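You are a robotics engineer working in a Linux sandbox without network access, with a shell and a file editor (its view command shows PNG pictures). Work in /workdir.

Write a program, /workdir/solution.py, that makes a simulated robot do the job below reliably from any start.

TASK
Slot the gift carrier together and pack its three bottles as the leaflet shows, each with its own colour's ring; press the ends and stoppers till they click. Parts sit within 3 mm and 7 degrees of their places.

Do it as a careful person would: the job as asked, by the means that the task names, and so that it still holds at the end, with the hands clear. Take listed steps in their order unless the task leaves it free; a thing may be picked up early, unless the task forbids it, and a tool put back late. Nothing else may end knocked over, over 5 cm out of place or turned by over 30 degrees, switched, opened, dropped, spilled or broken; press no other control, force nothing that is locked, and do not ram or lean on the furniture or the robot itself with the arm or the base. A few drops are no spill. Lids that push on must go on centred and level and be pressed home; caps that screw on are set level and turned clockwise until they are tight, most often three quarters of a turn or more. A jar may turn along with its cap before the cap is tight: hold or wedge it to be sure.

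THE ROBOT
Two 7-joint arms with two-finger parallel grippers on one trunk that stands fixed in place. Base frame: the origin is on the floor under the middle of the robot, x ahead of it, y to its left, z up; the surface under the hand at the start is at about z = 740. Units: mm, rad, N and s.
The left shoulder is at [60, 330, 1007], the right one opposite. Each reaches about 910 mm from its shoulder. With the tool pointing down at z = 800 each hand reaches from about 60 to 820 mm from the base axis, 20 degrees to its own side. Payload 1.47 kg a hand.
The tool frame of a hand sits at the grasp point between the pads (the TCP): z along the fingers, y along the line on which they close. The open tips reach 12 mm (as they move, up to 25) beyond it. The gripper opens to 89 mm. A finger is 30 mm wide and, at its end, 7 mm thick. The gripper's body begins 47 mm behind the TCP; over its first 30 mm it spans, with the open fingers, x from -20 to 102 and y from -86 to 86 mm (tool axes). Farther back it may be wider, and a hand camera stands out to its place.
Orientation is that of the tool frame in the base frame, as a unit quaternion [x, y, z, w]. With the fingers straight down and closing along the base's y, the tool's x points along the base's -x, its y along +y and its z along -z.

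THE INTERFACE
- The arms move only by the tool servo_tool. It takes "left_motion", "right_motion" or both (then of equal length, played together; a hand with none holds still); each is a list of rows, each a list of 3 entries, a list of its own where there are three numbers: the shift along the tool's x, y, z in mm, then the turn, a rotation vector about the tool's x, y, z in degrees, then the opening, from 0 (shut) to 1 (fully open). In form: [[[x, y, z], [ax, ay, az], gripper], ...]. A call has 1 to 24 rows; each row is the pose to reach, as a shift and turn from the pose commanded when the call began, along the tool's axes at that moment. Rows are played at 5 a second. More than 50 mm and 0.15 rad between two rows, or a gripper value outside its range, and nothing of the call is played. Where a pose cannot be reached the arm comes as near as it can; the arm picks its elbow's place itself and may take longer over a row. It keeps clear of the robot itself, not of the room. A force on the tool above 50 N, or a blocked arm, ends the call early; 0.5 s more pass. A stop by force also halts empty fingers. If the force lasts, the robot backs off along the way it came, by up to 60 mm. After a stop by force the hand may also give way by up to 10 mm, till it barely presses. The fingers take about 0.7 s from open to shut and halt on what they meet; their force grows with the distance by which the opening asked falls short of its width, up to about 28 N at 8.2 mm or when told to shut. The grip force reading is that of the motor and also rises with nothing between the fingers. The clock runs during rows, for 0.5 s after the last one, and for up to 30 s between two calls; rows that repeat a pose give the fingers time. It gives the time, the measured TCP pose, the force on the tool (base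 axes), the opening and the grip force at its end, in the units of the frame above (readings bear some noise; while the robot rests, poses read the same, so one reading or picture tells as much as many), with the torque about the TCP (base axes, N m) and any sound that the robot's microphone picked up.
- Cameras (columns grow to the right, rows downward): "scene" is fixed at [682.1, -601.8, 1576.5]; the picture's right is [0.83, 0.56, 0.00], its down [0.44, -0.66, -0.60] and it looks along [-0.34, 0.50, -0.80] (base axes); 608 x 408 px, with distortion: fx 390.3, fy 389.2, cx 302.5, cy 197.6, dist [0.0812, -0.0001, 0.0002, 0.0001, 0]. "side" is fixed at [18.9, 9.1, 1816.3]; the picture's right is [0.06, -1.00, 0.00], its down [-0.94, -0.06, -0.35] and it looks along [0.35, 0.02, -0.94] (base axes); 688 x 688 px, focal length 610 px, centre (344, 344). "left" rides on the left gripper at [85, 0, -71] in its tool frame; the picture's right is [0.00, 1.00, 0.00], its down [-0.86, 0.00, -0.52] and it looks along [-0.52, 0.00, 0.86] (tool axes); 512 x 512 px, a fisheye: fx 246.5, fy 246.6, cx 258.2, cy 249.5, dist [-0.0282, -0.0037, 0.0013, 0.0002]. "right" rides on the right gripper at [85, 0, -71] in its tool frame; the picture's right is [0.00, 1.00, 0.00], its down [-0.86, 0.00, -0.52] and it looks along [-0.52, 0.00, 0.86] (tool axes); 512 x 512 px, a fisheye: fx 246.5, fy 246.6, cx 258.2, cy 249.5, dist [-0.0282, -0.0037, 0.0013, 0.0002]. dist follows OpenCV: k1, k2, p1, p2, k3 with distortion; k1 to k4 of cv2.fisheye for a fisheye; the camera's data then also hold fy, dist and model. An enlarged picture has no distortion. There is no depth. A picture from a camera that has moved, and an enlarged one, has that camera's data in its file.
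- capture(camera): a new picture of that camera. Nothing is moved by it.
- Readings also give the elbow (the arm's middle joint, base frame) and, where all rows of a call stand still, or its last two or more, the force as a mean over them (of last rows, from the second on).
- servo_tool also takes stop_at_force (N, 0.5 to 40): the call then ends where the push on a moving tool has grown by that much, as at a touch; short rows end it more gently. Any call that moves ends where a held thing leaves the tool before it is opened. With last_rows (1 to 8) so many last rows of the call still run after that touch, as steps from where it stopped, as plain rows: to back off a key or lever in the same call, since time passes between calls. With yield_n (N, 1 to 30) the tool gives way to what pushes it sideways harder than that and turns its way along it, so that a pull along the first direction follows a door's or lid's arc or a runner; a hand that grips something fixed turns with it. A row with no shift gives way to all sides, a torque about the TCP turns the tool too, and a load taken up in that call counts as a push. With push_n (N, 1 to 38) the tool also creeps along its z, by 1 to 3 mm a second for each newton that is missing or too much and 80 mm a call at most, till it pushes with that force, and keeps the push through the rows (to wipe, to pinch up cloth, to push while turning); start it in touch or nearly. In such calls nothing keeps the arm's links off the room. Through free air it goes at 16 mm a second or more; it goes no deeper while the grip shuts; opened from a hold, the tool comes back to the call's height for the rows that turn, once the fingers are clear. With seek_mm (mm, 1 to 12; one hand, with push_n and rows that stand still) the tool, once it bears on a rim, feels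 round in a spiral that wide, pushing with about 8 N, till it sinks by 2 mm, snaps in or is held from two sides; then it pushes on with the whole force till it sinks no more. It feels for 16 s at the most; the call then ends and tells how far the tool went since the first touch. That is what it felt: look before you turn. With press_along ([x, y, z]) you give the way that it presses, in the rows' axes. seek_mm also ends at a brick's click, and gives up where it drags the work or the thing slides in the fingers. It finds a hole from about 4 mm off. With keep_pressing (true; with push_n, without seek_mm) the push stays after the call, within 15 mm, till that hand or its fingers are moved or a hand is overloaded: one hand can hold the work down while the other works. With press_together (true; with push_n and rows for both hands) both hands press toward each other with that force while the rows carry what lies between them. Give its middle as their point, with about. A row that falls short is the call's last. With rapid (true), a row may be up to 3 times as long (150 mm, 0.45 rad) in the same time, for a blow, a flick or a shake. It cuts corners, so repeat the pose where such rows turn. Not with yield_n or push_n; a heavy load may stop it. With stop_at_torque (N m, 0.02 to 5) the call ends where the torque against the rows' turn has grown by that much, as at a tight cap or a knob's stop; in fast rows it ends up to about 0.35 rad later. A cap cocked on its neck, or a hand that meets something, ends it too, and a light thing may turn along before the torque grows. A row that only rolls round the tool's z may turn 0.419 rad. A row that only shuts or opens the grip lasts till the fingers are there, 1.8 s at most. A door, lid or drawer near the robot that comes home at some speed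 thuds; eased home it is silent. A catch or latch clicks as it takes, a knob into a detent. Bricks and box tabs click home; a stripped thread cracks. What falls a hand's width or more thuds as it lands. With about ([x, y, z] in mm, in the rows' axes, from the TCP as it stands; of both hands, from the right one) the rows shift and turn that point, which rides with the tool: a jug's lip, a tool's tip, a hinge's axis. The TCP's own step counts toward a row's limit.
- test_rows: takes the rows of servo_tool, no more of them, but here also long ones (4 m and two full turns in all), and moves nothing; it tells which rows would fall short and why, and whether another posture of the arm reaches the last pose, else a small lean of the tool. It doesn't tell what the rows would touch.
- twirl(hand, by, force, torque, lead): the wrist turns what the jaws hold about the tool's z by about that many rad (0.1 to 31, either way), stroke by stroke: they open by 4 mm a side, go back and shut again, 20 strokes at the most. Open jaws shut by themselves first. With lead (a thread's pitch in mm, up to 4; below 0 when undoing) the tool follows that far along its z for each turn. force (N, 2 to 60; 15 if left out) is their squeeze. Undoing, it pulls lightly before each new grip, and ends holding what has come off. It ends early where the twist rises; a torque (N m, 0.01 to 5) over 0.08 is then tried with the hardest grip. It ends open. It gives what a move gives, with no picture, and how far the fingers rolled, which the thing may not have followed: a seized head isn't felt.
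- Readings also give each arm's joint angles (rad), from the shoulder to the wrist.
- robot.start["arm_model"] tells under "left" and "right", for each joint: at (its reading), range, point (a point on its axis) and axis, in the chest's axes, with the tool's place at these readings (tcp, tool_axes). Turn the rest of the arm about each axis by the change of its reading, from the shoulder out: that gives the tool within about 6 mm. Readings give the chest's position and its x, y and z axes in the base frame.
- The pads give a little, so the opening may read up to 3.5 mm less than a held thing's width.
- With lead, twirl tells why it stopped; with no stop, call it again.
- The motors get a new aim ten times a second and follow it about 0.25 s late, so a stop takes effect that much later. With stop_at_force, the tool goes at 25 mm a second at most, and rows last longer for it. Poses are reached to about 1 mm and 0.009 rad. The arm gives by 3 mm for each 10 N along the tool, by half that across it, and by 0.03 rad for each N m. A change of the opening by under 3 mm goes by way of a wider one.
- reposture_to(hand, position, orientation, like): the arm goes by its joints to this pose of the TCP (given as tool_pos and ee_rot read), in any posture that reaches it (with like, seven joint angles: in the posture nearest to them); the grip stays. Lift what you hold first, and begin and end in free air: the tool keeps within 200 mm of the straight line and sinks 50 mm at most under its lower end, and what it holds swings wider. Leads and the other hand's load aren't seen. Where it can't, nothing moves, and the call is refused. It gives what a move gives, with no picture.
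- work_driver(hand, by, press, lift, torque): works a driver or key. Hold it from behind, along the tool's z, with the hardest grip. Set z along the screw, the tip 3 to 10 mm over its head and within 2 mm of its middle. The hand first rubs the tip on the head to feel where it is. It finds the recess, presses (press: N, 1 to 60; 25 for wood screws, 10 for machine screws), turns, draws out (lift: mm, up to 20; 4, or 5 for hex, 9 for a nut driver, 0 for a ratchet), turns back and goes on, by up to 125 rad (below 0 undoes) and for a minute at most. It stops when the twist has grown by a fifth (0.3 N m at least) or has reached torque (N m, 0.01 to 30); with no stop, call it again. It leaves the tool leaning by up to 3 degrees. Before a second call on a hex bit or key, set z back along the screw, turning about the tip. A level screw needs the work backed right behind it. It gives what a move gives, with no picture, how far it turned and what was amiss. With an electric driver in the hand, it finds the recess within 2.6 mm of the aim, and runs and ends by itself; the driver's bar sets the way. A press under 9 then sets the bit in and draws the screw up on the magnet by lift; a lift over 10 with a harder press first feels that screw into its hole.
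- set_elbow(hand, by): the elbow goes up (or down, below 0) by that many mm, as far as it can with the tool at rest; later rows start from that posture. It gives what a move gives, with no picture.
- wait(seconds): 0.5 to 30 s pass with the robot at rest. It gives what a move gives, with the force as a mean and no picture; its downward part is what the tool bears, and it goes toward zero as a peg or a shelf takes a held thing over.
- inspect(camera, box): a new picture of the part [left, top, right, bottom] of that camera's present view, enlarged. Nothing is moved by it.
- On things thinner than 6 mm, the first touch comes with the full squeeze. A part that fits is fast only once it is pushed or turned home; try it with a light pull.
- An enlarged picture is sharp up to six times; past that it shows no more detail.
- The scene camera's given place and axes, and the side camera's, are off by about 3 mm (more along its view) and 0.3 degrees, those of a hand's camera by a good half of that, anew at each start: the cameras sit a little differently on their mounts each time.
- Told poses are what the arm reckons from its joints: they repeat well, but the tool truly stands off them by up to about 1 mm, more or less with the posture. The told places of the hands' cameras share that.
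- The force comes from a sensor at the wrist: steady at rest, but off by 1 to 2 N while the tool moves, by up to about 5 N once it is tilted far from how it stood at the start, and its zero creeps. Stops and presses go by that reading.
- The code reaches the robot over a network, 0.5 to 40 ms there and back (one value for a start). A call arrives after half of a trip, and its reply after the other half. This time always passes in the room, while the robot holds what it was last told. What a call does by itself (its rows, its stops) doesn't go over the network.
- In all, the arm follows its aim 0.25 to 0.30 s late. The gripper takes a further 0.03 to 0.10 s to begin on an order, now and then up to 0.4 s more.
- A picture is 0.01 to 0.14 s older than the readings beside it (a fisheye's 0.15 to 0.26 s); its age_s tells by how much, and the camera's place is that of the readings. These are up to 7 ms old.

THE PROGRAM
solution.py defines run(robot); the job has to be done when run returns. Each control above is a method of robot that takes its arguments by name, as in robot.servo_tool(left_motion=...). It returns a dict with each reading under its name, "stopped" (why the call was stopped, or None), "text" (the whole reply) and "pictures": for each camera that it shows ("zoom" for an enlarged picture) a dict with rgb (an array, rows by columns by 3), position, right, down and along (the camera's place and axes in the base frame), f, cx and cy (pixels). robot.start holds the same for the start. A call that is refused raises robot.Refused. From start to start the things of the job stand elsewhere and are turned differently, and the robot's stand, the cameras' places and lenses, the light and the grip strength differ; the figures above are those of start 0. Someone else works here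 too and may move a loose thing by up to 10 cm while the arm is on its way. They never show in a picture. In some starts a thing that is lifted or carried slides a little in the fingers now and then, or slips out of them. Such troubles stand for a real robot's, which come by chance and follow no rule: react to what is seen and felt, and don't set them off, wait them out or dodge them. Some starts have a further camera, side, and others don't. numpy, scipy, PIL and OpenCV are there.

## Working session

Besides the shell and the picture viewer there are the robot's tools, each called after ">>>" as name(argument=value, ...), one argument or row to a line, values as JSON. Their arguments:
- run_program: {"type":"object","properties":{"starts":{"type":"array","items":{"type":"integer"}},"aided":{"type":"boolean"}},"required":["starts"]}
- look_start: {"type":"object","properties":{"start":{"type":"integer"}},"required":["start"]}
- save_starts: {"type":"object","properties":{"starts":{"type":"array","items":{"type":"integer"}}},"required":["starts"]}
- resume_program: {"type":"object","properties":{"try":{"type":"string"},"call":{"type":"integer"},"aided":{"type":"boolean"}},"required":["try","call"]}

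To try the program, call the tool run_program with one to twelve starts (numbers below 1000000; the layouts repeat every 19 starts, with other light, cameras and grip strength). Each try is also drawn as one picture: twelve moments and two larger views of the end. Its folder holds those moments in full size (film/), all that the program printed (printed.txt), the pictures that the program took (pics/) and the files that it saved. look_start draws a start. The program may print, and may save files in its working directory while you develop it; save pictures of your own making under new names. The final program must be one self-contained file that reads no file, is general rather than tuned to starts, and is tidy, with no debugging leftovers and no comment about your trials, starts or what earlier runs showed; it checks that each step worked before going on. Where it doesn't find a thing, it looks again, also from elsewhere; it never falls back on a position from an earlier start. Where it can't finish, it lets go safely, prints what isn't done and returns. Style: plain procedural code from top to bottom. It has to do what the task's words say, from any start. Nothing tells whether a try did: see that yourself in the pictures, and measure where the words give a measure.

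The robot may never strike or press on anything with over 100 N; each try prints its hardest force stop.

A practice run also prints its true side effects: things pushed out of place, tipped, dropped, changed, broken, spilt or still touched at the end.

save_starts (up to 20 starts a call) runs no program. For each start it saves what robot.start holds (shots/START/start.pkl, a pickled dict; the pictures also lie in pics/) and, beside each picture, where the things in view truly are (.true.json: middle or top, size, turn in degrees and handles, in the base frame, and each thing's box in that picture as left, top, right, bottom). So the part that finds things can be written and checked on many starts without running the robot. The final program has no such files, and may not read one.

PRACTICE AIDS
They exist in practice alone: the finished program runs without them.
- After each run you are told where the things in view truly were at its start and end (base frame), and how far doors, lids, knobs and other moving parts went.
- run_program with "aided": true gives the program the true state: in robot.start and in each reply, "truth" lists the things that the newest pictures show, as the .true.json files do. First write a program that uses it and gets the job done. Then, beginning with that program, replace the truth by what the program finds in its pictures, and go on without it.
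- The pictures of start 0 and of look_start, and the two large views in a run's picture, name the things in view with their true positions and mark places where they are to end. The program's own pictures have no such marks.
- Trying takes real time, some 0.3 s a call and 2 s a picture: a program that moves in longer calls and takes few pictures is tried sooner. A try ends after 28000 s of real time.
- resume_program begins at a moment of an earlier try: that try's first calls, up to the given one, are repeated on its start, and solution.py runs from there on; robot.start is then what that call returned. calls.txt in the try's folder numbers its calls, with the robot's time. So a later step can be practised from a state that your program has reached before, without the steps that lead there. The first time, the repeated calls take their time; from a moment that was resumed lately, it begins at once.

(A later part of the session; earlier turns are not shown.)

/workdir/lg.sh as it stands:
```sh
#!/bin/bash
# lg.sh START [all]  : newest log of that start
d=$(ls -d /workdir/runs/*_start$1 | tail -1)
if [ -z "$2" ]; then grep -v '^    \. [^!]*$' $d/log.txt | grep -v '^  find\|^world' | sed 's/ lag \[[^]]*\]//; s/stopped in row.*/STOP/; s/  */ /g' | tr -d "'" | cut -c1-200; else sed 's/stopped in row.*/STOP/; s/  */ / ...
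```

>>> run_program(
  starts=[38,45,46,47,51,2],
  aided=true,
)

```text
start 38: the program ran to its end; ended at 493 s after 230 calls; force stops 0; side effects: none; picture: runs/025_start38/film.png
truly, at the start (base frame, mm): carrier floor middle [338.0, 83.0, 748.0], turned -81.0 degrees; carrier side middle [279.0, 368.0, 771.0], turned -92.0 degrees; carrier divider middle [477.0, 366.0, 772.0], turned -92.0 degrees; handle peg middle [528.0, 80.0, 757.0], turned 109.0 degrees; carrier side middle [324.0, 366.0, 771.0], turned -92.0 degrees; carrier divider middle [476.0, 320.0, 772.0], turned -92.0 degrees; handle peg middle [230.0, 145.0, 757.0], turned 160.0 degrees; handle bar middle [365.0, 64.0, 762.0], turned 56.0 degrees; red gift bottle middle [383.0, -297.0, 821.0], turned -130.0 degrees; red neck ring middle [381.0, -430.0, 746.0], turned -171.0 degrees; yellow gift bottle middle [480.0, -315.0, 821.0], turned -90.0 degrees; yellow neck ring middle [385.0, -155.0, 752.0], turned -90.0 degrees; blue gift bottle middle [480.0, -155.0, 821.0], turned -90.0 degrees; blue neck ring middle [602.0, -311.0, 746.0], turned 39.0 degrees; carrier end middle [480.0, 462.0, 853.0], turned -92.0 degrees; carrier end middle [479.0, 414.0, 853.0], turned -92.0 degrees
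truly, at the end (base frame, mm): carrier floor middle [338.0, 83.0, 748.0], turned -81.0 degrees; carrier side middle [369.0, 88.0, 789.0], turned -81.0 degrees; carrier divider middle [333.0, 114.0, 800.0], turned -81.0 degrees; handle peg middle [528.0, 80.0, 757.0], turned 109.0 degrees; carrier side middle [307.0, 78.0, 789.0], turned 99.0 degrees; carrier divider middle [343.0, 53.0, 800.0], turned -81.0 degrees; handle peg middle [230.0, 145.0, 757.0], turned 160.0 degrees; handle bar middle [573.0, 72.0, 746.0], turned -85.0 degrees; red gift bottle middle [329.0, 145.0, 831.0], turned -106.0 degrees; red neck ring middle [381.0, -430.0, 746.0], turned -171.0 degrees; yellow gift bottle middle [339.0, 84.0, 831.0], turned -6.0 degrees; yellow neck ring middle [385.0, -155.0, 752.0], turned -90.0 degrees; blue gift bottle middle [349.0, 22.0, 831.0], turned -111.0 degrees; blue neck ring middle [602.0, -311.0, 746.0], turned 39.0 degrees; carrier end middle [353.0, -10.0, 852.0], turned -81.0 degrees; carrier end middle [323.0, 177.0, 852.0], turned -81.0 degrees
Not done: red ring, yellow ring, blue ring, stopper, stopper, stopper, bar, peg, peg

start 45: the program ran to its end; ended at 829 s after 319 calls; force stops 0; side effects: none; picture: runs/025_start45/film.png
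truly, at the start (base frame, mm): carrier floor middle [627.0, 15.0, 748.0], turned -90.0 degrees; carrier side middle [472.0, 317.0, 771.0], turned -97.0 degrees; carrier divider middle [669.0, 296.0, 772.0], turned -97.0 degrees; handle peg middle [601.0, -127.0, 757.0], turned -133.0 degrees; carrier side middle [517.0, 311.0, 771.0], turned -97.0 degrees; carrier divider middle [663.0, 250.0, 772.0], turned -97.0 degrees; handle peg middle [718.0, 5.0, 757.0], turned -23.0 degrees; handle bar middle [608.0, 77.0, 762.0], turned -3.0 degrees; red gift bottle middle [518.0, -14.0, 815.0], turned 116.0 degrees; red neck ring middle [566.0, -462.0, 746.0], turned -105.0 degrees; yellow gift bottle middle [680.0, -365.0, 821.0], turned -90.0 degrees; yellow neck ring middle [728.0, -444.0, 746.0], turned 179.0 degrees; blue gift bottle middle [664.0, -245.0, 821.0], turned 42.0 degrees; blue neck ring middle [467.0, -108.0, 746.0], turned 121.0 degrees; carrier end middle [681.0, 391.0, 853.0], turned -97.0 degrees; carrier end middle [675.0, 343.0, 853.0], turned -97.0 degrees
truly, at the end (base frame, mm): carrier floor middle [578.0, 28.0, 748.0], turned -89.0 degrees; carrier side middle [609.0, 29.0, 789.0], turned 91.0 degrees; carrier divider middle [664.0, 112.0, 751.0], turned 1.0 degrees; handle peg middle [601.0, -127.0, 757.0], turned -133.0 degrees; carrier side middle [547.0, 28.0, 789.0], turned 91.0 degrees; carrier divider middle [578.0, 59.0, 800.0], turned -89.0 degrees; handle peg middle [718.0, 5.0, 757.0], turned -23.0 degrees; handle bar middle [425.0, 46.0, 746.0], turned -94.0 degrees; red gift bottle middle [570.0, -260.0, 821.0], turned 88.0 degrees; red neck ring middle [566.0, -462.0, 746.0], turned -105.0 degrees; yellow gift bottle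 middle [680.0, -365.0, 821.0], turned -90.0 degrees; yellow neck ring middle [728.0, -444.0, 746.0], turned 179.0 degrees; blue gift bottle middle [664.0, -245.0, 821.0], turned 42.0 degrees; blue neck ring middle [467.0, -108.0, 746.0], turned 121.0 degrees; carrier end middle [580.0, -66.0, 852.0], turned -89.0 degrees; carrier end middle [576.0, 123.0, 852.0], turned -89.0 degrees
Not done: divider, red bottle, blue bottle, yellow bottle, red ring, yellow ring, blue ring, stopper, stopper, stopper, bar, peg, peg

start 46: the program ran to its end; ended at 902 s after 464 calls; force stops 0; side effects: none; picture: runs/025_start46/film.png
truly, at the start (base frame, mm): carrier floor middle [537.0, 32.0, 748.0], turned -173.0 degrees; carrier side middle [378.0, 318.0, 771.0], turned -93.0 degrees; carrier divider middle [576.0, 311.0, 772.0], turned -93.0 degrees; handle peg middle [491.0, 295.0, 763.0], turned 47.0 degrees; carrier side middle [423.0, 315.0, 771.0], turned -93.0 degrees; carrier divider middle [573.0, 265.0, 772.0], turned -93.0 degrees; handle peg middle [591.0, 124.0, 757.0], turned 113.0 degrees; handle bar middle [334.0, 369.0, 748.0], turned -92.0 degrees; red gift bottle middle [716.0, -341.0, 815.0], turned 32.0 degrees; red neck ring middle [465.0, -431.0, 746.0], turned -97.0 degrees; yellow gift bottle middle [600.0, -313.0, 821.0], turned -113.0 degrees; yellow neck ring middle [566.0, -229.0, 752.0], turned -19.0 degrees; blue gift bottle middle [580.0, -155.0, 821.0], turned -90.0 degrees; blue neck ring middle [436.0, -225.0, 752.0], turned -130.0 degrees; carrier end middle [581.0, 407.0, 853.0], turned -93.0 degrees; carrier end middle [578.0, 359.0, 853.0], turned -93.0 degrees
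truly, at the end (base frame, mm): carrier floor middle [537.0, 33.0, 748.0], turned -172.0 degrees; carrier side middle [542.0, 2.0, 789.0], turned -172.0 degrees; carrier divider middle [569.0, 36.0, 800.0], turned -172.0 degrees; handle peg middle [491.0, 295.0, 763.0], turned 47.0 degrees; carrier side middle [533.0, 63.0, 789.0], turned -172.0 degrees; carrier divider middle [507.0, 28.0, 800.0], turned -172.0 degrees; handle peg middle [591.0, 124.0, 757.0], turned 113.0 degrees; handle bar middle [533.0, -238.0, 754.0], turned 51.0 degrees; red gift bottle middle [600.0, 40.0, 831.0], turned 40.0 degrees; red neck ring middle [598.0, 40.0, 870.0], turned -132.0 degrees; yellow gift bottle middle [539.0, 32.0, 831.0], turned -90.0 degrees; yellow neck ring middle [538.0, 31.0, 870.0], turned 3.0 degrees; blue gift bottle middle [476.0, 25.0, 831.0], turned 83.0 degrees; blue neck ring middle [475.0, 24.0, 870.0], turned -137.0 degrees; carrier end middle [444.0, 20.0, 852.0], turned -172.0 degrees; carrier end middle [631.0, 45.0, 852.0], turned -173.0 degrees
Not done: bar, peg, peg

start 47: the program ran to its end; ended at 846 s after 469 calls; force stops 0; side effects: none; picture: runs/025_start47/film.png
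truly, at the start (base frame, mm): carrier floor middle [392.0, -123.0, 748.0], turned -175.0 degrees; carrier side middle [327.0, 245.0, 771.0], turned -90.0 degrees; carrier divider middle [525.0, 249.0, 772.0], turned -90.0 degrees; handle peg middle [564.0, -44.0, 757.0], turned 159.0 degrees; carrier side middle [372.0, 245.0, 771.0], turned -90.0 degrees; carrier divider middle [525.0, 203.0, 772.0], turned -90.0 degrees; handle peg middle [569.0, -6.0, 757.0], turned -91.0 degrees; handle bar middle [580.0, 413.0, 746.0], turned -21.0 degrees; red gift bottle middle [530.0, -335.0, 821.0], turned -90.0 degrees; red neck ring middle [426.0, -491.0, 746.0], turned 144.0 degrees; yellow gift bottle middle [530.0, -415.0, 821.0], turned -90.0 degrees; yellow neck ring middle [461.0, -359.0, 752.0], turned 77.0 degrees; blue gift bottle middle [530.0, -255.0, 821.0], turned -90.0 degrees; blue neck ring middle [658.0, -351.0, 746.0], turned -101.0 degrees; carrier end middle [525.0, 345.0, 853.0], turned -90.0 degrees; carrier end middle [525.0, 297.0, 853.0], turned -90.0 degrees
truly, at the end (base frame, mm): carrier floor middle [392.0, -123.0, 748.0], turned -175.0 degrees; carrier side middle [395.0, -155.0, 789.0], turned -175.0 degrees; carrier divider middle [423.0, -121.0, 800.0], turned -175.0 degrees; handle peg middle [499.0, -114.0, 943.0], turned 66.0 degrees; carrier side middle [390.0, -93.0, 789.0], turned 5.0 degrees; carrier divider middle [362.0, -127.0, 800.0], turned -175.0 degrees; handle peg middle [286.0, -132.0, 943.0], turned 20.0 degrees; handle bar middle [393.0, -123.0, 938.0], turned 5.0 degrees; red gift bottle middle [455.0, -117.0, 831.0], turned -40.0 degrees; red neck ring middle [455.0, -119.0, 870.0], turned -124.0 degrees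; yellow gift bottle middle [394.0, -123.0, 831.0], turned -55.0 degrees; yellow neck ring middle [393.0, -124.0, 870.0], turned 110.0 degrees; blue gift bottle middle [332.0, -128.0, 831.0], turned -161.0 degrees; blue neck ring middle [332.0, -129.0, 870.0], turned -12.0 degrees; carrier end middle [486.0, -115.0, 852.0], turned -175.0 degrees; carrier end middle [298.0, -131.0, 852.0], turned -175.0 degrees
Not seen in its place: side

start 51: the program ran to its end; ended at 512 s after 254 calls; force stops 0; side effects: none; picture: runs/025_start51/film.png
truly, at the start (base frame, mm): carrier floor middle [384.0, 53.0, 748.0], turned 33.0 degrees; carrier side middle [327.0, 295.0, 771.0], turned -90.0 degrees; carrier divider middle [525.0, 299.0, 772.0], turned -90.0 degrees; handle peg middle [624.0, 364.0, 757.0], turned -21.0 degrees; carrier side middle [372.0, 295.0, 771.0], turned -90.0 degrees; carrier divider middle [525.0, 253.0, 772.0], turned -90.0 degrees; handle peg middle [422.0, 340.0, 763.0], turned 22.0 degrees; handle bar middle [448.0, 438.0, 746.0], turned -179.0 degrees; red gift bottle middle [435.0, -99.0, 815.0], turned -66.0 degrees; red neck ring middle [667.0, -362.0, 746.0], turned 53.0 degrees; yellow gift bottle middle [569.0, -493.0, 815.0], turned 37.0 degrees; yellow neck ring middle [572.0, -19.0, 746.0], turned 54.0 degrees; blue gift bottle middle [530.0, -205.0, 821.0], turned -90.0 degrees; blue neck ring middle [475.0, -306.0, 752.0], turned -172.0 degrees; carrier end middle [525.0, 395.0, 853.0], turned -90.0 degrees; carrier end middle [525.0, 347.0, 853.0], turned -90.0 degrees
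truly, at the end (base frame, mm): carrier floor middle [384.0, 54.0, 748.0], turned 32.0 degrees; carrier side middle [401.0, 28.0, 789.0], turned 32.0 degrees; carrier divider middle [411.0, 70.0, 800.0], turned -148.0 degrees; handle peg middle [624.0, 364.0, 757.0], turned -21.0 degrees; carrier side middle [368.0, 80.0, 789.0], turned -148.0 degrees; carrier divider middle [359.0, 37.0, 800.0], turned -148.0 degrees; handle peg middle [422.0, 340.0, 763.0], turned 22.0 degrees; handle bar middle [448.0, 438.0, 746.0], turned -179.0 degrees; red gift bottle middle [437.0, 87.0, 831.0], turned 41.0 degrees; red neck ring middle [436.0, 87.0, 870.0], turned 81.0 degrees; yellow gift bottle middle [385.0, 55.0, 831.0], turned 100.0 degrees; yellow neck ring middle [385.0, 54.0, 870.0], turned 90.0 degrees; blue gift bottle middle [333.0, 20.0, 831.0], turned 2.0 degrees; blue neck ring middle [475.0, -306.0, 752.0], turned -172.0 degrees; carrier end middle [305.0, 3.0, 852.0], turned -147.0 degrees; carrier end middle [464.0, 104.0, 852.0], turned -148.0 degrees
Not done: blue ring, stopper, stopper, stopper, bar, peg, peg

start 2: the program ran to its end; ended at 767 s after 372 calls; force stops 0; side effects: none; picture: runs/025_start2/film.png
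truly, at the start (base frame, mm): carrier floor middle [530.0, 31.0, 748.0], turned -89.0 degrees; carrier side middle [427.0, 295.0, 771.0], turned -90.0 degrees; carrier divider middle [625.0, 299.0, 772.0], turned -90.0 degrees; handle peg middle [363.0, 325.0, 757.0], turned 59.0 degrees; carrier side middle [472.0, 295.0, 771.0], turned -90.0 degrees; carrier divider middle [625.0, 253.0, 772.0], turned -90.0 degrees; handle peg middle [374.0, 236.0, 757.0], turned -75.0 degrees; handle bar middle [431.0, 19.0, 746.0], turned 78.0 degrees; red gift bottle middle [757.0, -314.0, 815.0], turned -55.0 degrees; red neck ring middle [493.0, -376.0, 752.0], turned 29.0 degrees; yellow gift bottle middle [625.0, -286.0, 821.0], turned -32.0 degrees; yellow neck ring middle [646.0, -376.0, 752.0], turned -131.0 degrees; blue gift bottle middle [639.0, 49.0, 815.0], turned 71.0 degrees; blue neck ring middle [619.0, -200.0, 752.0], turned -80.0 degrees; carrier end middle [625.0, 395.0, 853.0], turned -90.0 degrees; carrier end middle [625.0, 347.0, 853.0], turned -90.0 degrees
truly, at the end (base frame, mm): carrier floor middle [528.0, 30.0, 748.0], turned -89.0 degrees; carrier side middle [559.0, 30.0, 789.0], turned 91.0 degrees; carrier divider middle [527.0, 61.0, 800.0], turned 91.0 degrees; handle peg middle [363.0, 325.0, 757.0], turned 59.0 degrees; carrier side middle [497.0, 29.0, 789.0], turned -89.0 degrees; carrier divider middle [528.0, -1.0, 800.0], turned -89.0 degrees; handle peg middle [374.0, 236.0, 757.0], turned -75.0 degrees; handle bar middle [431.0, 19.0, 746.0], turned 78.0 degrees; red gift bottle middle [527.0, 93.0, 831.0], turned 36.0 degrees; red neck ring middle [493.0, -376.0, 752.0], turned 29.0 degrees; yellow gift bottle middle [527.0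, 30.0, 831.0], turned 44.0 degrees; yellow neck ring middle [646.0, -376.0, 752.0], turned -131.0 degrees; blue gift bottle middle [530.0, -33.0, 831.0], turned 11.0 degrees; blue neck ring middle [619.0, -200.0, 752.0], turned -80.0 degrees; carrier end middle [529.0, -64.0, 852.0], turned -89.0 degrees; carrier end middle [526.0, 124.0, 852.0], turned -89.0 degrees
Not done: red ring, yellow ring, blue ring, stopper, stopper, stopper, bar, peg, peg
```

```bash
cd /workdir; dev/sm.sh 38 51 2 | cut -c1-170 | head -120
```

```text
== 38
 NO ROUTE left [ 353.81 380. 1105.19]
 NO ROUTE right [ 353.81 -345. 1105.19]
ASIDE bar (365.2,63.8,756.0,55.5) [573.38 71.89 740. ] {hand: left, tilt: 0, along: 90, turn: 0, opening: 32.0}
 . 165 l n11 force=2.5 [580.9 -17.7 767.7] F [0. 0.2 0.4] w 16.0 ! STOP
SNAG ring (380.4,-430.8,737.9)
SNAG ring (384.7,-154.6,744.2)
STEP blue bottle [-62.4 0. ] left tilt 14 0 42.0 0.0 7.3 515
 . 422 l n19 force=8.0 [347.6 27.4 909.9] F [-0.3 0.1 0.8] w 25.3 ! STOP
STEP yellow bottle [0. 0.] right tilt 0 0 42.0 0.0 4.4 551
END 683.5495507717133
== 51
 NO ROUTE left [ 353.81 335. 1105.19]
 NO ROUTE right [ 353.81 -405. 1105.19]
SNAG ring (474.9,-305.3,744.9)
SNAG bar (448.5,437.5,741.6,1.1)
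STEP red bottle [62.4 0. ] left tilt 14 0 42.0 0.0 7.1 467
 . 347 l n19 force=8.0 [433. 84. 909.3] F [-0.1 0.5 1.1] w 25.6 ! STOP
STEP blue bottle [-62.4 0. ] right tilt -14 0 42.0 0.0 8.0 504
 . 381 r n19 force=8.0 [337.9 23.5 910.4] F [ 0.3 0.3 -0.3] w 25.2 ! STOP
STEP yellow ring [0. 0.] left tilt 0 0 62.0 5.0 5.7 605
END 749.195366859436
== 2
SNAG ring (493.0,-374.9,745.3)
SNAG ring (646.0,-375.2,744.4)
STEP light side [ 0. 31.] left tilt 0 -23 22.0 0.0 5.7 390
 held v33 side [0.65 0.83 0.92] [-0.6 -0.2 19.4 -0. -1.3 -0. ] err [ 0.1 -0.8 2.8] tilt 1
 home? 3.3 False
 home? 3.3 False
 home? 3.0 False
 home? 2.8 False
 . 289 l n10 force=2.5 [472.2 271.3 815.5] F [0.1 0. 0. ] w 6.1 ! STOP
 CARRIER [0.81 0.81 0.4 0.5 0.12 0.15 0.11] (529.9,31.2,740.2,91.4)
AGAIN STEP light side [ 0. 31.] left tilt 0 -23 22.0 0.0 6.3 487
STEP dark divider [-31.25 0. ] left tilt 0 0 22.0 0.0 4.9 599
 held v54 divider [0.97 1. 0.97] [ 1.5 -0.1 5.1 0. -2.2 -0. ] err [1. 0.4 3.2] tilt 2
 home? 4.0 False
 home? 3.4 False
 home? 3.5 False
 home? 3.3 False
 . 487 l n10 force=2.5 [623.6 253.3 802.9] F [0.2 0. 0.3] w 6.1 ! STOP
 CARRIER [0.68 0.67 0.39 0.39 0.34 0.19 0.16] (529.2,32.1,740.6,91.3)
AGAIN STEP dark divider [-31.25 0. ] left tilt 0 0 22.0 0.0 5.3 685
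 held v63 divider [0.95 1.01 0.96] [ 1.3 -0.1 4.3 0. -0.9 -0.1] err [ 1.4 -0.2 3.5]
 home? 3.5 False
 home? 3.8 False
 home? 4.0 False
 home? 3.8 False
 . 576 l n11 force=2.5 [623.4 253.6 803.1] F [ 0.2 -0.1 0.1] w 6.1 ! STOP
 CARRIER [0.62 0.62 0.34 0.28 0.18 0.11 0.19] (528.2,31.7,740.1,90.4)
AGAIN STEP dark divider [-31.25 0. ] left tilt 0 0 22.0 0.0 4.9 805
STEP yellow bottle [0. 0.] right tilt 0 0 42.0 0.0 4.6 936
 . 730 r n19 force=8.0 [527.7 30.2 911.5] F [-0.5 0.1 0.5] w 25.3 ! STOP
END 1052.9294238090515
```

```bash
cd /workdir; ./lg.sh 2 all | sed -n '/STEP light side \[ 0. 31/,/STEP light side \[ 0. -31/p' | cut -c1-150 | head -32;  ./lg.sh 2 | grep 'held\|home'
```

```text
STEP light side [ 0. 31.] left tilt 0 -23 22.0 0.0 5.7 390
 . 218 l n18 [472.2 318.2 937.8] lag [-0.5 -1.3 2.2 0.2 0.2 0. ] F [-0.1 -0.2 -0.1] w 21.8
 see v30 side 1 met 1.02 share 0.98 (471.8,294.2,746.7,90.1) [-0.4 -0.8 0.1 0. -0. -0.1] err [-0.2 -0.7 0.7]
 . 220 l n7 [472.5 317. 835.9] lag [ 0.3 -0.8 1.4 0. 0.2 -0. ] F [-0.1 -0.2 -0.2] w 21.8
 see v31 side 1 met 1.02 share 0.99 (471.8,294.2,746.7,90.1) [ 0. -0. -0. -0. -0. -0.] err [-0.2 -0.7 0.7]
 . 223 l n7 force=7 [472.5 317.2 794.2] lag [ 0.1 -0.7 1.1 0. 0.2 -0.1] F [0. 0. 0.] w 21.8
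 . 225 l n4 [472.4 317.2 794.1] lag [ 0.1 -0.6 1.2 -0.1 0.2 0.3] F [-0.2 0.1 0.2] w 6.1
 . 227 l n7 force=20 [472.8 317.5 822.2] lag [-0.2 -0.9 0.8 0.1 0.1 0.2] F [ 0.3 0.1 -0.7] w 6.1
 . 230 l n16 [ 481.9 51.3 1017.7] lag [ 0.9 0.3 1.6 0.1 -0.1 0. ] F [-0.1 0.2 -0.5] w 6.1
 see v32 floor 3 met 0.88 share 0.96 (529.3,29.7,740.0,91.7) [-0.8 0.3 0.1 0. -0.1 0.2] err [-0.7 -0.3 0. ]
 . 233 l n7 [481.2 50.9 886.1] lag [ 0.1 0.6 0.9 0.1 -0. 0.2] F [ 0. 0. -0.4] w 6.1
 . 234 l n4 [497.5 51.3 867.1] lag [0.2 0.3 0.9 0. 0.2 0.5] F [-0.9 -1.8 -0.4] w 6.1
 see v33 floor 3 met 0.92 share 0.96 (529.5,29.8,740.1,91.6) [ 0.1 -0.2 0.1 -0. -0. -0.1] err [-0.5 -0.2 0.1]
 held v33 side [0.65 0.83 0.92] [-0.6 -0.2 19.4 -0. -1.3 -0. ] err [ 0.1 -0.8 2.8] tilt 1
 . 235 l n3 [497.4 52.2 883. ] lag [-0.4 0.3 0.4 0. -0.1 -0. ] F [-0.1 0. -0.4] w 6.1
 . 237 l n5 force=7.0 [497. 52.5 874.5] lag [-0.6 0.6 0.8 0.1 -0.1 -0. ] F [ 0. 1. -0.4] w 6.1
 feel [0. 0.] [-0.81 -0.55 6.01]
 . 240 l n14 force=11.0 [497.9 52. 833.9] lag [ 0.2 -0.3 -8.7 0.3 -0.4 0.2] F [-0.4 0.4 0.7] w 6.1 ! STOP
 home? 3.3 False
 . 243 l n12 force=12 [498.1 52.2 887.2] lag [-0.2 -0.2 0.4 0. -0. -0.2] F [ 0. -0.1 -0.5] w 6.1
 . 244 l n3 [498.1 52.3 886.9] lag [-0.4 -0.4 0.5 -0.1 0.1 -0. ] F [ 0. 0.2 -0.5] w 6.1
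 see v34 floor 3 met 0.91 share 0.97 (529.6,30.6,740.0,91.6) [ 0.7 -0.1 -0.1 0. -0. 0. ] err [-0.4 -0.4 -0. ]
 held v34 side [1.02 1.01 0.95] [ 0. -0.1 0.1 0. -0.1 0. ] err [-0.1 -0.7 1.9] tilt 1
 . 246 l n2 [498. 52.1 883.1] lag [ 0.5 -0.3 0.4 -0.1 0.1 0. ] F [-0.2 0. -0.5] w 6.1
 . 247 l n5 force=7.0 [498. 52.1 875.4] lag [ 0.4 -0.2 -0. -0.1 0. 0. ] F [-0.1 -0.1 -0.6] w 6.1
 feel [0. 0.] [0.57 0.12 5.03]
 . 250 l n14 force=11.0 [498.4 51.9 833.9] lag [ 0.9 -0.6 -9.7 0.1 -0.3 0.2] F [-0.5 0.2 0.5] w 6.1 ! STOP
 home? 3.3 False
 . 253 l n12 force=12 [499. 52.2 887.3] lag [-0.3 -0.6 0.3 0.1 0.1 0. ] F [-0.2 -0.1 -0.7] w 6.1
 . 254 l n3 [497.6 52.8 887. ] lag [-0.2 0.1 0.4 0.1 -0.3 0.2] F [-0.2 0. -0.7] w 6.1
 see v35 floor 3 met 0.91 share 0.94 (529.7,30.4,740.0,91.5) [-0.2 -0.1 0. 0. -0. -0.1] err [-0.3 -0.6 -0. ]
 held v35 side [1.03 1.01 0.95] [ 0. -0. 0.2 0. -0.1 0. ] err [ 0.5 -1. 2.7] tilt 1
 held v25 end [1.04 0.98 0.93] [-0. -0. 0. -0. 0. -0.] err [ 0.4 -0. 0.4]
 home? 0.4 True
 held v29 end [1.04 0.98 0.93] [-0.2 -0.1 -0.1 0.1 -0.1 -0. ] err [-0.2 0.4 -0.2]
 home? 0.5 True
 held v33 side [0.65 0.83 0.92] [-0.6 -0.2 19.4 -0. -1.3 -0. ] err [ 0.1 -0.8 2.8] tilt 1
 home? 3.3 False
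 held v34 side [1.02 1.01 0.95] [ 0. -0.1 0.1 0. -0.1 0. ] err [-0.1 -0.7 1.9] tilt 1
 home? 3.3 False
 held v35 side [1.03 1.01 0.95] [ 0. -0. 0.2 0. -0.1 0. ] err [ 0.5 -1. 2.7] tilt 1
 home? 3.0 False
 held v36 side [1.04 1.01 0.95] [0. 0. 0.2 0. 0. 0. ] err [ 1. -0.6 2.6] tilt 1
 home? 2.8 False
 held v42 side [1.07 1.02 0.96] [-0.1 -0.1 -0. -0. -0.1 0.1] err [-0.1 0.2 0.5]
 home? 0.6 False
 held v46 side [1.08 1.03 0.98] [-0. -0. 0. 0. -0.1 0. ] err [-0.5 0.6 0.7]
 home? 0.5 False
 held v50 divider [1.08 1.03 0.98] [-0. -0.1 -0. 0.1 -0.1 -0. ] err [0.2 0.2 0.5]
 home? 0.3 False
 held v54 divider [0.97 1. 0.97] [ 1.5 -0.1 5.1 0. -2.2 -0. ] err [1. 0.4 3.2] tilt 2
 home? 4.0 False
 held v55 divider [1.04 1.01 0.98] [-0. -0. 0.1 0. -0.1 -0. ] err [1.4 0.6 3.2]
 home? 3.4 False
 held v56 divider [1.05 1.02 0.98] [-0. -0. 0. -0. -0.1 0. ] err [1.4 0.5 3.6]
 home? 3.5 False
 held v57 divider [1.05 1.01 0.97] [-0. -0. 0.1 0. -0.1 -0. ] err [1.6 0.7 3.4]
 home? 3.3 False
 held v63 divider [0.95 1.01 0.96] [ 1.3 -0.1 4.3 0. -0.9 -0.1] err [ 1.4 -0.2 3.5]
 home? 3.5 False
 held v64 divider [1.03 1.01 0.96] [-0. 0. -0. 0. -0.1 -0. ] err [ 1.3 -0.4 3.2] tilt 1
 home? 3.8 False
 held v65 divider [1.06 1.02 0.97] [ 0. -0. 0. 0. -0.1 -0. ] err [ 1.4 -0.4 3.6]
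 home? 4.0 False
 held v66 divider [1.04 1. 0.95] [-0. 0. 0. 0. -0.1 0. ] err [ 1. -0.3 3.4]
 home? 3.8 False
 held v72 divider [1.07 1.01 0.97] [ 0. -0.1 0. 0.1 -0.1 -0. ] err [0.4 0. 0.6]
 home? 0.8 False
 held v76 bottle [0.99 0.96 0.92] [ 0.1 0.1 -0.2 -0.1 0.3 -0. ] err [ 1. -0.6 -1.5]
 home? -1.8 False
 held v80 bottle [0.95 0.9 0.79] [-0.4 0. -0.5 -0. 0.1 -0. ] err [ 0.2 -0.4 -1. ]
 home? -1.0 False
 held v84 bottle [0.96 0.9 0.84] [-0. 0.2 -0.1 -0.1 -0.2 -0. ] err [-0.4 -0.3 -0.2]
 home? -0.3 False
```

```bash
cd /workdir; dev/sm.sh 45 46 47 | cut -c1-170 | head -120
```

```text
== 45
ASIDE bar (608.5,77.3,755.9,177.0) [425.91 46.41 740. ] {hand: left, tilt: 0, along: -45, turn: 180, opening: 32.0}
 . 175 l n10 force=2.5 [428.6 91.1 766.7] F [-0.3 0.1 -0.3] w 16.0 ! STOP
SNAG side (472.9,316.9,745.4,82.7)
ASIDE bottle (517.3,-14.9,740.1) [ 568.43 -261.66 746. ] {hand: right, tilt: 0, along: 0, turn: 30, opening: 42.0}
 . 229 r n11 force=2.5 [ 568.9 -261.2 900.5] F [ 0.1 -0.1 -2.1] w 26.1 ! STOP
DRAG floor (627.5,15.2,739.9,89.9) [-55. 0.05 0. ] 2.196490262875936 left 270
 . 245 l n9 force=4 [627.8 15. 781.1] F [-0.2 0.3 0.5] w 0.0 ! STOP
 see v27 floor 1 met 0.18 share 0.33 (568.1,15.1,740.1,89.9) [-0.4 4.4 0. -0. -0. -0.2] err [-58.9 0.1 0.1]
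 CARRIER [0.16 0.8 0.2 0.18 0.19 0.18 0.19] (627.2,15.3,740.7,90.2)
SNAG side (472.9,316.9,745.4,82.7)
DRAG floor (627.2,15.3,740.7,90.2) [-55. -0.16 0. ] 2.1949419344914767 left 270
 . 292 l n9 force=4 [626.9 16. 781.1] F [0.2 0.1 0.7] w 0.0 ! STOP
 see v31 floor 1 met 0.16 share 0.32 (566.7,16.0,740.1,88.9) [ 0.9 5.7 -0.1 0. 0. -1.2] err [-60.3 1. 0.1]
 CARRIER [0.14 0.58 0.27 0.13 0.14 0.15 0.13] (626.7,16.1,741.6,90.5)
SNAG side (472.9,316.9,745.4,82.7)
DRAG floor (626.7,16.1,741.6,90.5) [-55. -0.45 -0. ] 2.1891151128372695 left 270
 . 339 l n9 force=4 [626.7 14.9 781. ] F [-0.2 0.1 0.4] w 0.0 ! STOP
 see v35 floor 1 met 0.16 share 0.33 (567.0,15.8,740.0,88.9) [ 1.3 5.5 0. -0. 0. -1.2] err [-60. 0.8 -0. ]
 CARRIER [0.15 0.77 0.2 0.17 0.17 0.16 0.18] (627.4,15.5,740.8,90.1)
SNAG side (472.9,316.9,745.4,82.7)
DRAG floor (627.4,15.5,740.8,90.1) [-55. -0.12 0. ] 2.195393685360033 left 270
 . 390 l n9 force=4 [627.4 14.7 781.2] F [-0.1 0.2 0.4] w 0.0 ! STOP
 see v39 floor 1 met 0.16 share 0.32 (566.6,15.9,740.1,88.7) [ 1.2 5.8 -0.3 0. 0. -1.3] err [-60.4 0.9 0.1]
 CARRIER [0.13 0.57 0.15 0.12 0.14 0.14 0.15] (627.4,15.3,741.5,90.5)
SNAG side (472.9,316.9,745.4,82.7)
DRAG floor (627.4,15.3,741.5,90.5) [-55. -0.46 0. ] 2.196078380646948 left 270
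 . 439 l n9 force=4 [627.1 15.5 781.2] F [-0.2 0. 0.3] w 0.0 ! STOP
 see v43 floor 1 met 0.16 share 0.33 (566.7,15.8,740.1,88.6) [ 1. 5.8 -0. -0. 0. -1.5] err [-60.3 0.8 0.1]
 CARRIER [0.15 0.55 0.21 0.13 0.16 0.17 0.13] (626.9,15.8,741.0,90.4)
STEP light end [94.5 0. ] left tilt 14 0 17.0 0.0 9.6 603
 see v48 floor 1 met 0.18 share 0.40 (572.9,15.0,740.2,90.0) [ 0.2 -0.4 0.1 -0. 0. -0.2] err [-54.1 0. 0.2]
 . 485 l n10 force=2.5 [669.1 344.1 947.8] F [0.1 0. 0.2] w 9.0 ! STOP
 CARRIER [0.15 0.65 0.15 0.17 0.18 0.17 0.15] (627.9,15.5,740.7,90.4)
SNAG side (472.9,316.9,745.4,82.7)
DRAG floor (627.9,15.5,740.7,90.4) [-55. -0.38 0. ] 2.198795686366483 left 270
 . 535 l n9 force=4 [627.2 15.6 781.2] F [-0.5 0.5 0.2] w 0.0 ! STOP
 see v52 floor 1 met 0.17 share 0.32 (566.7,15.8,740.0,89.0) [ 1. 5.5 0.1 -0. 0. -1. ] err [-60.3 0.8 -0. ]
 CARRIER [0.13 0.63 0.15 0.15 0.15 0.15 0.14] (627.8,15.3,741.3,90.4)
SNAG side (472.9,316.9,745.4,82.7)
DRAG floor (627.8,15.3,741.3,90.4) [-55. -0.39 -0. ] 2.1982328450871265 left 270
 . 584 l n9 force=4 [625.9 14.8 780.9] F [-0.2 0.2 0.4] w 0.0 ! STOP
AGAIN STEP light end [94.5 0. ] left tilt 0 0 17.0 0.0 8.1 780
STEP dark divider [-31.25 0. ] left tilt 0 0 22.0 0.0 5.0 980
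 . 778 l n18 [ 611.3 85.9 1022.8] F [ 1. -1.5 -2.5] w 0.0 ! heard: thud STOP
 CARRIER [0.67 0.66 0.43 0.35 0.28 0.11 0.12] (578.4,27.8,740.8,91.2)
END 1056.9842891693115
== 46
SNAG bar (326.7,370.3,748.2,87.3,L92.1)
STEP dark stopper [-62.4 0. ] right tilt 0 0 43.5 0.0 5.8 790
ASIDE bar (326.7,370.3,748.2,87.3,L92.1) [ 527.1 -233.43 746. ] {hand: left, tilt: 0, along: 100, turn: 0, opening: 28.0}
SNAG bar (528.4,-236.7,756.2,51.1,L90.1)
ASIDE bar (528.4,-236.7,756.2,51.1,L90.1) [ 527.1 -233.43 746. ] {hand: right, tilt: 0, along: 0, turn: 0, opening: 28.0}
SNAG bar (530.9,-234.2,755.6,51.0,L89.8)
ASIDE bar (530.9,-234.2,755.6,51.0,L89.8) [ 527.1 -233.43 746. ] {hand: right, tilt: 0, along: 0, turn: 0, opening: 28.0}
SNAG bar (527.2,-234.4,752.3,50.7,L89.2)
ASIDE bar (527.2,-234.4,752.3,50.7,L89.2) [ 527.1 -233.43 746. ] {hand: right, tilt: 0, along: 0, turn: 0, opening: 28.0}
SNAG bar (528.8,-234.8,753.5,51.3,L89.2)
ASIDE bar (528.8,-234.8,753.5,51.3,L89.2) [ 527.1 -233.43 746. ] {hand: right, tilt: 0, along: 0, turn: 0, opening: 28.0}
SNAG bar (528.9,-234.0,756.0,51.0,L89.7)
ASIDE bar (528.9,-234.0,756.0,51.0,L89.7) [ 527.1 -233.43 746. ] {hand: right, tilt: 0, along: 0, turn: 0, opening: 28.0}
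SNAG bar (529.2,-235.0,753.8,50.9,L89.2)
ASIDE bar (529.2,-235.0,753.8,50.9,L89.2) [ 527.1 -233.43 746. ] {hand: right, tilt: 0, along: 0, turn: 0, opening: 28.0}
END 1120.9283962249756
== 47
 NO ROUTE left [ 353.81 290. 1105.19]
SNAG bar (579.6,413.0,740.6,159.6,L0.5)
STEP blue bottle [-62.4 0. ] right tilt -14 0 42.0 0.0 7.5 543
 . 394 r n19 force=8.0 [ 336.6 -128.3 910.4] F [ 0.1 -0.6 0.8] w 25.9 ! STOP
STEP yellow bottle [0. 0.] right tilt 0 0 42.0 0.0 3.9 574
 . 425 r n19 force=8.0 [ 392.5 -122.5 910.9] F [ 0.3 0.1 -0.5] w 25.2 ! STOP
STEP dark stopper [-62.4 0. ] right tilt 0 0 43.5 0.0 8.2 775
ASIDE bar (579.6,413.0,740.6,159.6,L0.5) [479.78 42.79 740. ] {hand: left, tilt: 0, along: -45, turn: 180, opening: 32.0}
 . 624 l n11 force=2.5 [434.6 42. 766.8] F [-0.1 0. 0.4] w 15.8 ! STOP
STEP dark bar [0. 0.] right tilt 27 117 32.0 0 10.7 846
 . 665 r n10 force=2.5 [594.3 44.3 769.7] F [ 0.1 1.5 -1.2] w 15.8 ! STOP
 CARRIER [0.61 0.16 0.21 0.16 0.18 0.16 0.1 ] (391.7,-122.5,739.9,4.8)
AGAIN STEP dark bar [0. 0.] right tilt 27 117 32.0 0 10.7 905
 feel [0. 0.5] [1.43 0.73 5.03]
 feel [0. 0.5] [-0.58 -0.42 1.92]
 feel [0. 0.75] [-0.27 0.32 1.64]
 feel [0. 1.] [-0.53 2.05 5.08]
STEP green peg [-106.6 0. ] right tilt 0 0 29.0 11.5 6.1 1017
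 feel [-0.25 0.5 ] [-0.02 0.38 3.49]
 . 807 r n2 force=4.0 [ 286.7 -131.9 988. ] F [ 0.7 0.5 -0.8] w 13.0 ! STOP
 home? 14.3 False
 . 816 r n2 force=4.0 [ 287.3 -130.9 988.4] F [ 0.8 0.3 -0.2] w 13.0 ! STOP
 home? 14.7 False
 NO ROUTE right [ 302.59 -179.45 1109.5 ]
```

```bash
cd /workdir; ./lg.sh 46 all | awk '/ASIDE/{n++} n==2' | cut -c1-150 | head -24; ./lg.sh 45 all | awk '/DRAG/{n++} n==1||n==7' | grep -v find | cut -c1-150 | grep -B1 -A2 push_n\\\|ush_n; ./lg.sh 45 all | grep -B6 -A3 thud | cut -c1-170
```

```text
ASIDE bar (528.4,-236.7,756.2,51.1,L90.1) [ 527.1 -233.43 746. ] {hand: right, tilt: 0, along: 0, turn: 0, opening: 28.0}
 . 669 r n11 [ 533.2 -240.5 943.4] lag [ 0.1 0.1 0.7 0.2 -0.1 -0.1] F [ 0.7 0.2 -0.7] w 27.6
 see v86 bar on edge 1 met 1.03 share 1.00 (532.6,-240.1,747.9,51.0) [-0. 0.6 -0.3 -0. 0. -0. ] 
 . 671 r n8 [ 533. -239.9 804.6] lag [ 0.4 0.2 0.2 0.2 -0.1 -0.1] F [ 0.9 0. -0.3] w 27.6
 see v87 bar on edge 1 met 1.03 share 0.99 (532.6,-240.1,747.4,51.1) [-0. 0.1 -0.5 0. 0. 0. ] 
 . 673 r n5 force=7 [ 532.9 -240.4 780.3] lag [-0. 0.5 0. 0.2 -0. -0.1] F [ 0.7 0.1 -0.7] w 27.6
 . 675 r n4 [ 532.9 -240.4 780.4] lag [-0. 0.5 -0.1 0.2 -0. -0. ] F [ 1.1 0. -0.7] w 11.9
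 . 677 r n7 force=20 [ 532.7 -240.2 808.2] lag [-0. 0.1 0.1 0.1 -0. -0.1] F [ 0.8 -0.2 -1.3] w 11.9
 . 680 r n14 [ 512.3 -221.9 948.1] lag [-0.3 -0.1 -0.1 0. -0. 0.1] F [ 0.4 -0.5 -0.9] w 11.9
 . 682 r n8 [ 512.8 -221.8 810.3] lag [ 0.1 -0.2 0.4 0.1 0. 0.1] F [ 0.6 -0.5 -0.9] w 11.9
 . 684 r n3 [ 512.8 -222. 789.8] lag [-0. 0.2 0.2 0.1 0. 0.1] F [ 0.3 -0.6 -0.5] w 11.9
 . 685 r n6 force=4.0 [ 513.3 -221.5 781.6] lag [ 0.7 0.1 0.3 0.1 -0.1 0. ] F [ 0.7 -0.9 -0.8] w 11.9
 feel [0. 0.] [ 0.61 -0.29 5.21]
 . 687 r n7 force=2.5 [ 513.2 -221.8 775.6] lag [ 0.4 -0. 0.5 0.1 -0.1 0. ] F [ 0.4 -0.5 -0.8] w 11.9
 . 689 r n4 [ 513.2 -221.8 775.7] lag [ 0.4 0.1 0.5 0.1 -0.1 0. ] F [ 0.4 -0.6 -0.6] w 16.1
 . 693 r n18 [ 495.4 -207.8 835.6] lag [-0. -0.3 0.2 0.1 0. 0.1] F [ 0.7 -0.8 -0.9] w 16.1
 . 697 r n16 [ 525.1 -166.2 1105.4] lag [-0.7 -1. -0.7 -0.2 0.2 -0.1] F [ 0.7 0. -0.9] w 88.9
 . 699 r n7 [ 526.1 -307.2 1105. ] lag [-0.1 0. 0.2 0. 0.2 0. ] F [ 0.9 0.2 -0.9] w 88.9
 find dark bar [3.81 3.07 2.5 2.4 ] [(530.9,-234.2,755.6,51.0,L89.8)]
SNAG bar (530.9,-234.2,755.6,51.0,L89.8)
 . 245 l n9 force=4 [627.8 15. 781.1] lag [ 0.3 0.4 -3.8 -0.2 0.1 0.2] F [-0.2 0.3 0.5] w 0.0 ! STOP
 . 248 l n15 ush_n=7 [576.9 15.2 780.7] lag [ 4.1 -0.2 0.4 -0.2 0.8 -0.1] F [3.3 0.8 7.2] w 0.0
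 . 250 l n6 [574.1 14.4 865.5] lag [-2.9 0.8 5.2 0.1 -0.8 0.1] F [-0.2 0.2 0. ] w 0.0
 see v27 floor 1 met 0.18 share 0.33 (568.1,15.1,740.1,89.9) [-0.4 4.4 0. -0. -0. -0.2] err [-58.9 0.1 0.1]
--
 . 584 l n9 force=4 [625.9 14.8 780.9] lag [-1. 0.1 -3.7 0. -0.5 -0.2] F [-0.2 0.2 0.4] w 0.0 ! STOP
 . 588 l n15 ush_n=7 [574.6 14.4 781.2] lag [ 3.7 0. -0.3 0.1 0.9 0.2] F [4.5 1.3 6.7] w 0.0
 . 590 l n6 [570.9 14.8 865.4] lag [-3.7 -0.4 5.8 0.2 -0.5 0.2] F [ 0.3 0. -0.3] w 0.0
 see v56 floor 1 met 0.93 share 0.89 (578.1,27.8,740.1,91.3) [13.3 -6.1 0.1 -0. -0. 1.2] err [ 0.1 -0.2 0.1]
 see v77 divider 1 met 0.91 share 0.95 (669.2,295.3,745.0,-7.1) [-1.6 -0.5 0.2 -0. -0. 0.2] err [ 0.2 -0.7 -1. ]
 . 768 l n7 [669.6 294.6 837.4] lag [ 0.5 0.6 0.3 0.1 -0.2 0.1] F [ 0.4 0.2 -0.3] w 21.8
 see v78 divider 1 met 0.96 share 0.97 (669.1,295.6,745.6,-7.0) [-0.2 0.3 0.6 0. 0. 0.1] err [ 0. -0.4 -0.4]
 . 771 l n7 force=7 [669.2 295.3 794.4] lag [ 0.2 0.2 -0.1 0.1 -0.2 0.1] F [ 0.2 0.2 -0.5] w 21.8
 . 773 l n4 [669.2 295.5 794.4] lag [ 0.2 0. -0.1 0.1 -0.2 0.2] F [ 0.4 0.8 -0.3] w 5.9
 . 775 l n7 force=20 [669.3 295.1 822. ] lag [ 0.3 0.4 0.3 0. -0.1 0. ] F [ 0.3 0.1 -0.7] w 5.9
 . 778 l n18 [ 611.3 85.9 1022.8] lag [ 33.9 -58.5 -59. -0.2 0.2 2.5] F [ 1. -1.5 -2.5] w 0.0 ! heard: thud STOP
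 . 782 l n6 force=10 [ 612.4 88.6 1066.3] lag [ 1. -2.7 -3.5 -0.1 0.3 -0.2] F [ 0.3 0.1 -0.3] w 0.0
 . 784 l n9 [ 605.6 158.6 1108.7] lag [ 2.3 -2.9 -2.7 0. 0.4 -0.1] F [ 0.3 0.1 -0.5] w 88.9
 . 786 l n7 [ 606.7 17.2 1107.5] lag [ 2.6 -1.5 -1.1 -0.1 0.4 -0.1] F [ 0.4 0.1 -0.2] w 88.9
```

```bash
cd /workdir; cat mont.py; ls runs/025_start45/pics | tail -8; ./lg.sh 47 all | sed -n '/STEP green peg \[-106/,/floor 19/p' | cut -c1-150 | tail -n +12 | head -32
```

```text
import sys,numpy as np
from PIL import Image, ImageDraw
def montage(files,out,cols,crop=None,scale=1,labels=None):
    ims=[]
    for i,f in enumerate(files):
        im=Image.open(f).convert('RGB') if isinstance(f,str) else Image.fromarray(f)
        if crop: im=im.crop(crop)
        if scale!=1: im=im.resize((int(im.width*scale),int(im.height*scale)),Image.LANCZOS)
        ImageDraw.Draw(im).text((3,3),str(labels[i]) if labels else (f[-30:] if isinstance(f,str) else str(i)),fill=(255,255,0))
        ims.append(im)
    w=max(i.width for i in ims);h=max(i.height for i in ims)
    rows=(len(ims)+cols-1)//cols
    M=Image.new('RGB',(w*cols,h*rows))
    for i,im in enumerate(ims): M.paste(im,((i%cols)*w,(i//cols)*h))
    M.save(out)
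349_zoom.json
349_zoom.png
351_zoom.json
351_zoom.png
353_zoom.json
353_zoom.png
356_zoom.json
356_zoom.png
 . 796 r n4 [ 288.1 -131.7 999.2] lag [-0.1 0.5 -0.5 -0.1 -0.1 -0. ] F [ 1. 0.8 -0.5] w 13.0
 see v98 floor 18 met 0.84 share 1.00 (392.5,-123.4,740.4,4.5) [ 0.1 0.4 0.4 -0. -0. -0.1] err [ 0.5 -0.4 0.4]
 see v98 bar 1 met 1.00 share 0.87 (393.3,-123.2,932.3,4.5) [-0.2 0. -0.1 0. -0. -0. ] err [-0.7 -0.2 0.3]
 held v98 peg [0.94 0.84 0.81] [-0.4 0.1 -0.2 0. -0. 0. ] err [ 0.2 0.4 -0.7] tilt 1
 . 798 r n2 [ 287. -130.7 994.8] lag [ 0.4 0.8 -0.1 0. -0.1 -0.2] F [ 1. 0.8 -0.4] w 13.0
 . 799 r n2 [ 286.4 -131.6 994.9] lag [ 0.8 0.3 -0.2 0. -0.1 -0.2] F [ 0.9 0.8 -0.3] w 13.0
 . 800 r n2 [ 287.3 -132.2 995.1] lag [-0. -0.2 -0.3 0. -0.1 -0.1] F [ 1.1 0.9 -0.4] w 13.0
 . 801 r n2 [ 286.9 -130.6 995. ] lag [ 0.4 0.7 -0.2 0. -0. -0.1] F [ 1. 0.9 -0.3] w 13.0
 . 802 r n6 force=3.0 [ 287. -130.9 989.7] lag [ 0.1 0.3 -2.8 0.1 -0.1 -0.1] F [ 1. 0.1 -0.6] w 13.0 ! STOP
 feel [0. 0.] [ 0.2 -0.52 1.99]
 . 803 r n1 [ 286.9 -130.9 995.6] lag [ 0.1 -0. -0.9 -0.1 0. -0. ] F [ 1.1 0.8 -0.6] w 13.0
 . 804 r n2 [ 287.1 -132.4 994.4] lag [-0.2 -0.2 0.3 0. -0.1 -0.2] F [ 1.1 1. -0.5] w 13.0
 . 806 r n6 force=3.0 [ 286.8 -131.9 988.2] lag [ 0.4 0.2 -1.6 0. -0.1 -0.2] F [0.3 0.6 0. ] w 13.0 ! STOP
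 feel [-0.25 0.5 ] [-0.02 0.38 3.49]
 . 807 r n2 force=4.0 [ 286.7 -131.9 988. ] lag [ 0.1 -0. -2.8 -0. -0. -0. ] F [ 0.7 0.5 -0.8] w 13.0 ! STOP
 home? 14.3 False
 . 808 r n4 force=12 [ 287.2 -131.8 999. ] lag [-0.4 0.3 -0.3 -0. -0. -0. ] F [ 1. 0.5 -0.8] w 13.0
 . 810 r n3 [ 287.7 -131.1 998.6] lag [-0.4 0.7 0.1 0. -0.1 -0.2] F [ 1. 0.7 -0.7] w 13.0
 see v99 floor 18 met 0.84 share 1.00 (393.0,-123.0,740.6,4.4) [ 0.6 0.4 0.3 -0. -0. -0.1] err [1. 0. 0.6]
 see v99 bar 1 met 1.01 share 0.84 (393.5,-122.7,932.3,4.4) [-0.3 0. -0.1 -0. -0. -0. ] err [0.5 0.3 0.3]
 held v99 peg [0.92 0.89 0.82] [-0.1 0. 0. 0.1 0. 0. ] err [-0.1 -0.1 -0.4] tilt 1
 . 811 r n2 [ 287.9 -131. 994.2] lag [-0.8 0.4 0.5 0.1 -0.1 0.2] F [ 0.8 0.6 -0.6] w 13.0
 . 812 r n2 [ 286.3 -131.3 994.3] lag [-0. -0.4 0.3 0.1 -0. 0.1] F [ 1. 0.6 -0.8] w 13.0
 . 813 r n2 [ 287.1 -130.3 994.6] lag [ 0.2 0.3 -0.1 0.1 -0. 0.1] F [ 1.1 0.7 -0.7] w 13.0
 . 814 r n2 [ 287. -130.3 994.5] lag [ 0.5 0.8 0. 0. -0. 0.1] F [ 1. 0.7 -0.6] w 13.0
 . 815 r n5 force=3.0 [ 287.3 -131. 988.4] lag [-0.2 0.1 -1.9 0. -0. 0.1] F [1.2 0.3 0.1] w 13.0 ! STOP
 feel [0. 0.] [-0.25 -0.04 3.29]
 . 816 r n2 force=4.0 [ 287.3 -130.9 988.4] lag [ 0.1 0.1 -3.2 0. -0. 0. ] F [ 0.8 0.3 -0.2] w 13.0 ! STOP
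 home? 14.7 False
 . 818 r n4 force=12 [ 287.4 -130.9 999.2] lag [-0.1 0. -0.5 0. -0. 0. ] F [ 1.1 0.9 -0.8] w 13.0
 . 819 r n3 [ 287.4 -131. 999. ] lag [-0.3 0.2 -0.3 0.1 -0.1 0.2] F [ 1. 0.8 -0.8] w 13.0
 see v100 floor 18 met 0.84 share 1.00 (392.7,-123.5,740.5,4.4) [-0.3 -0.5 0.2 -0. -0. 0. ] err [ 0.7 -0.5 0.5]
```

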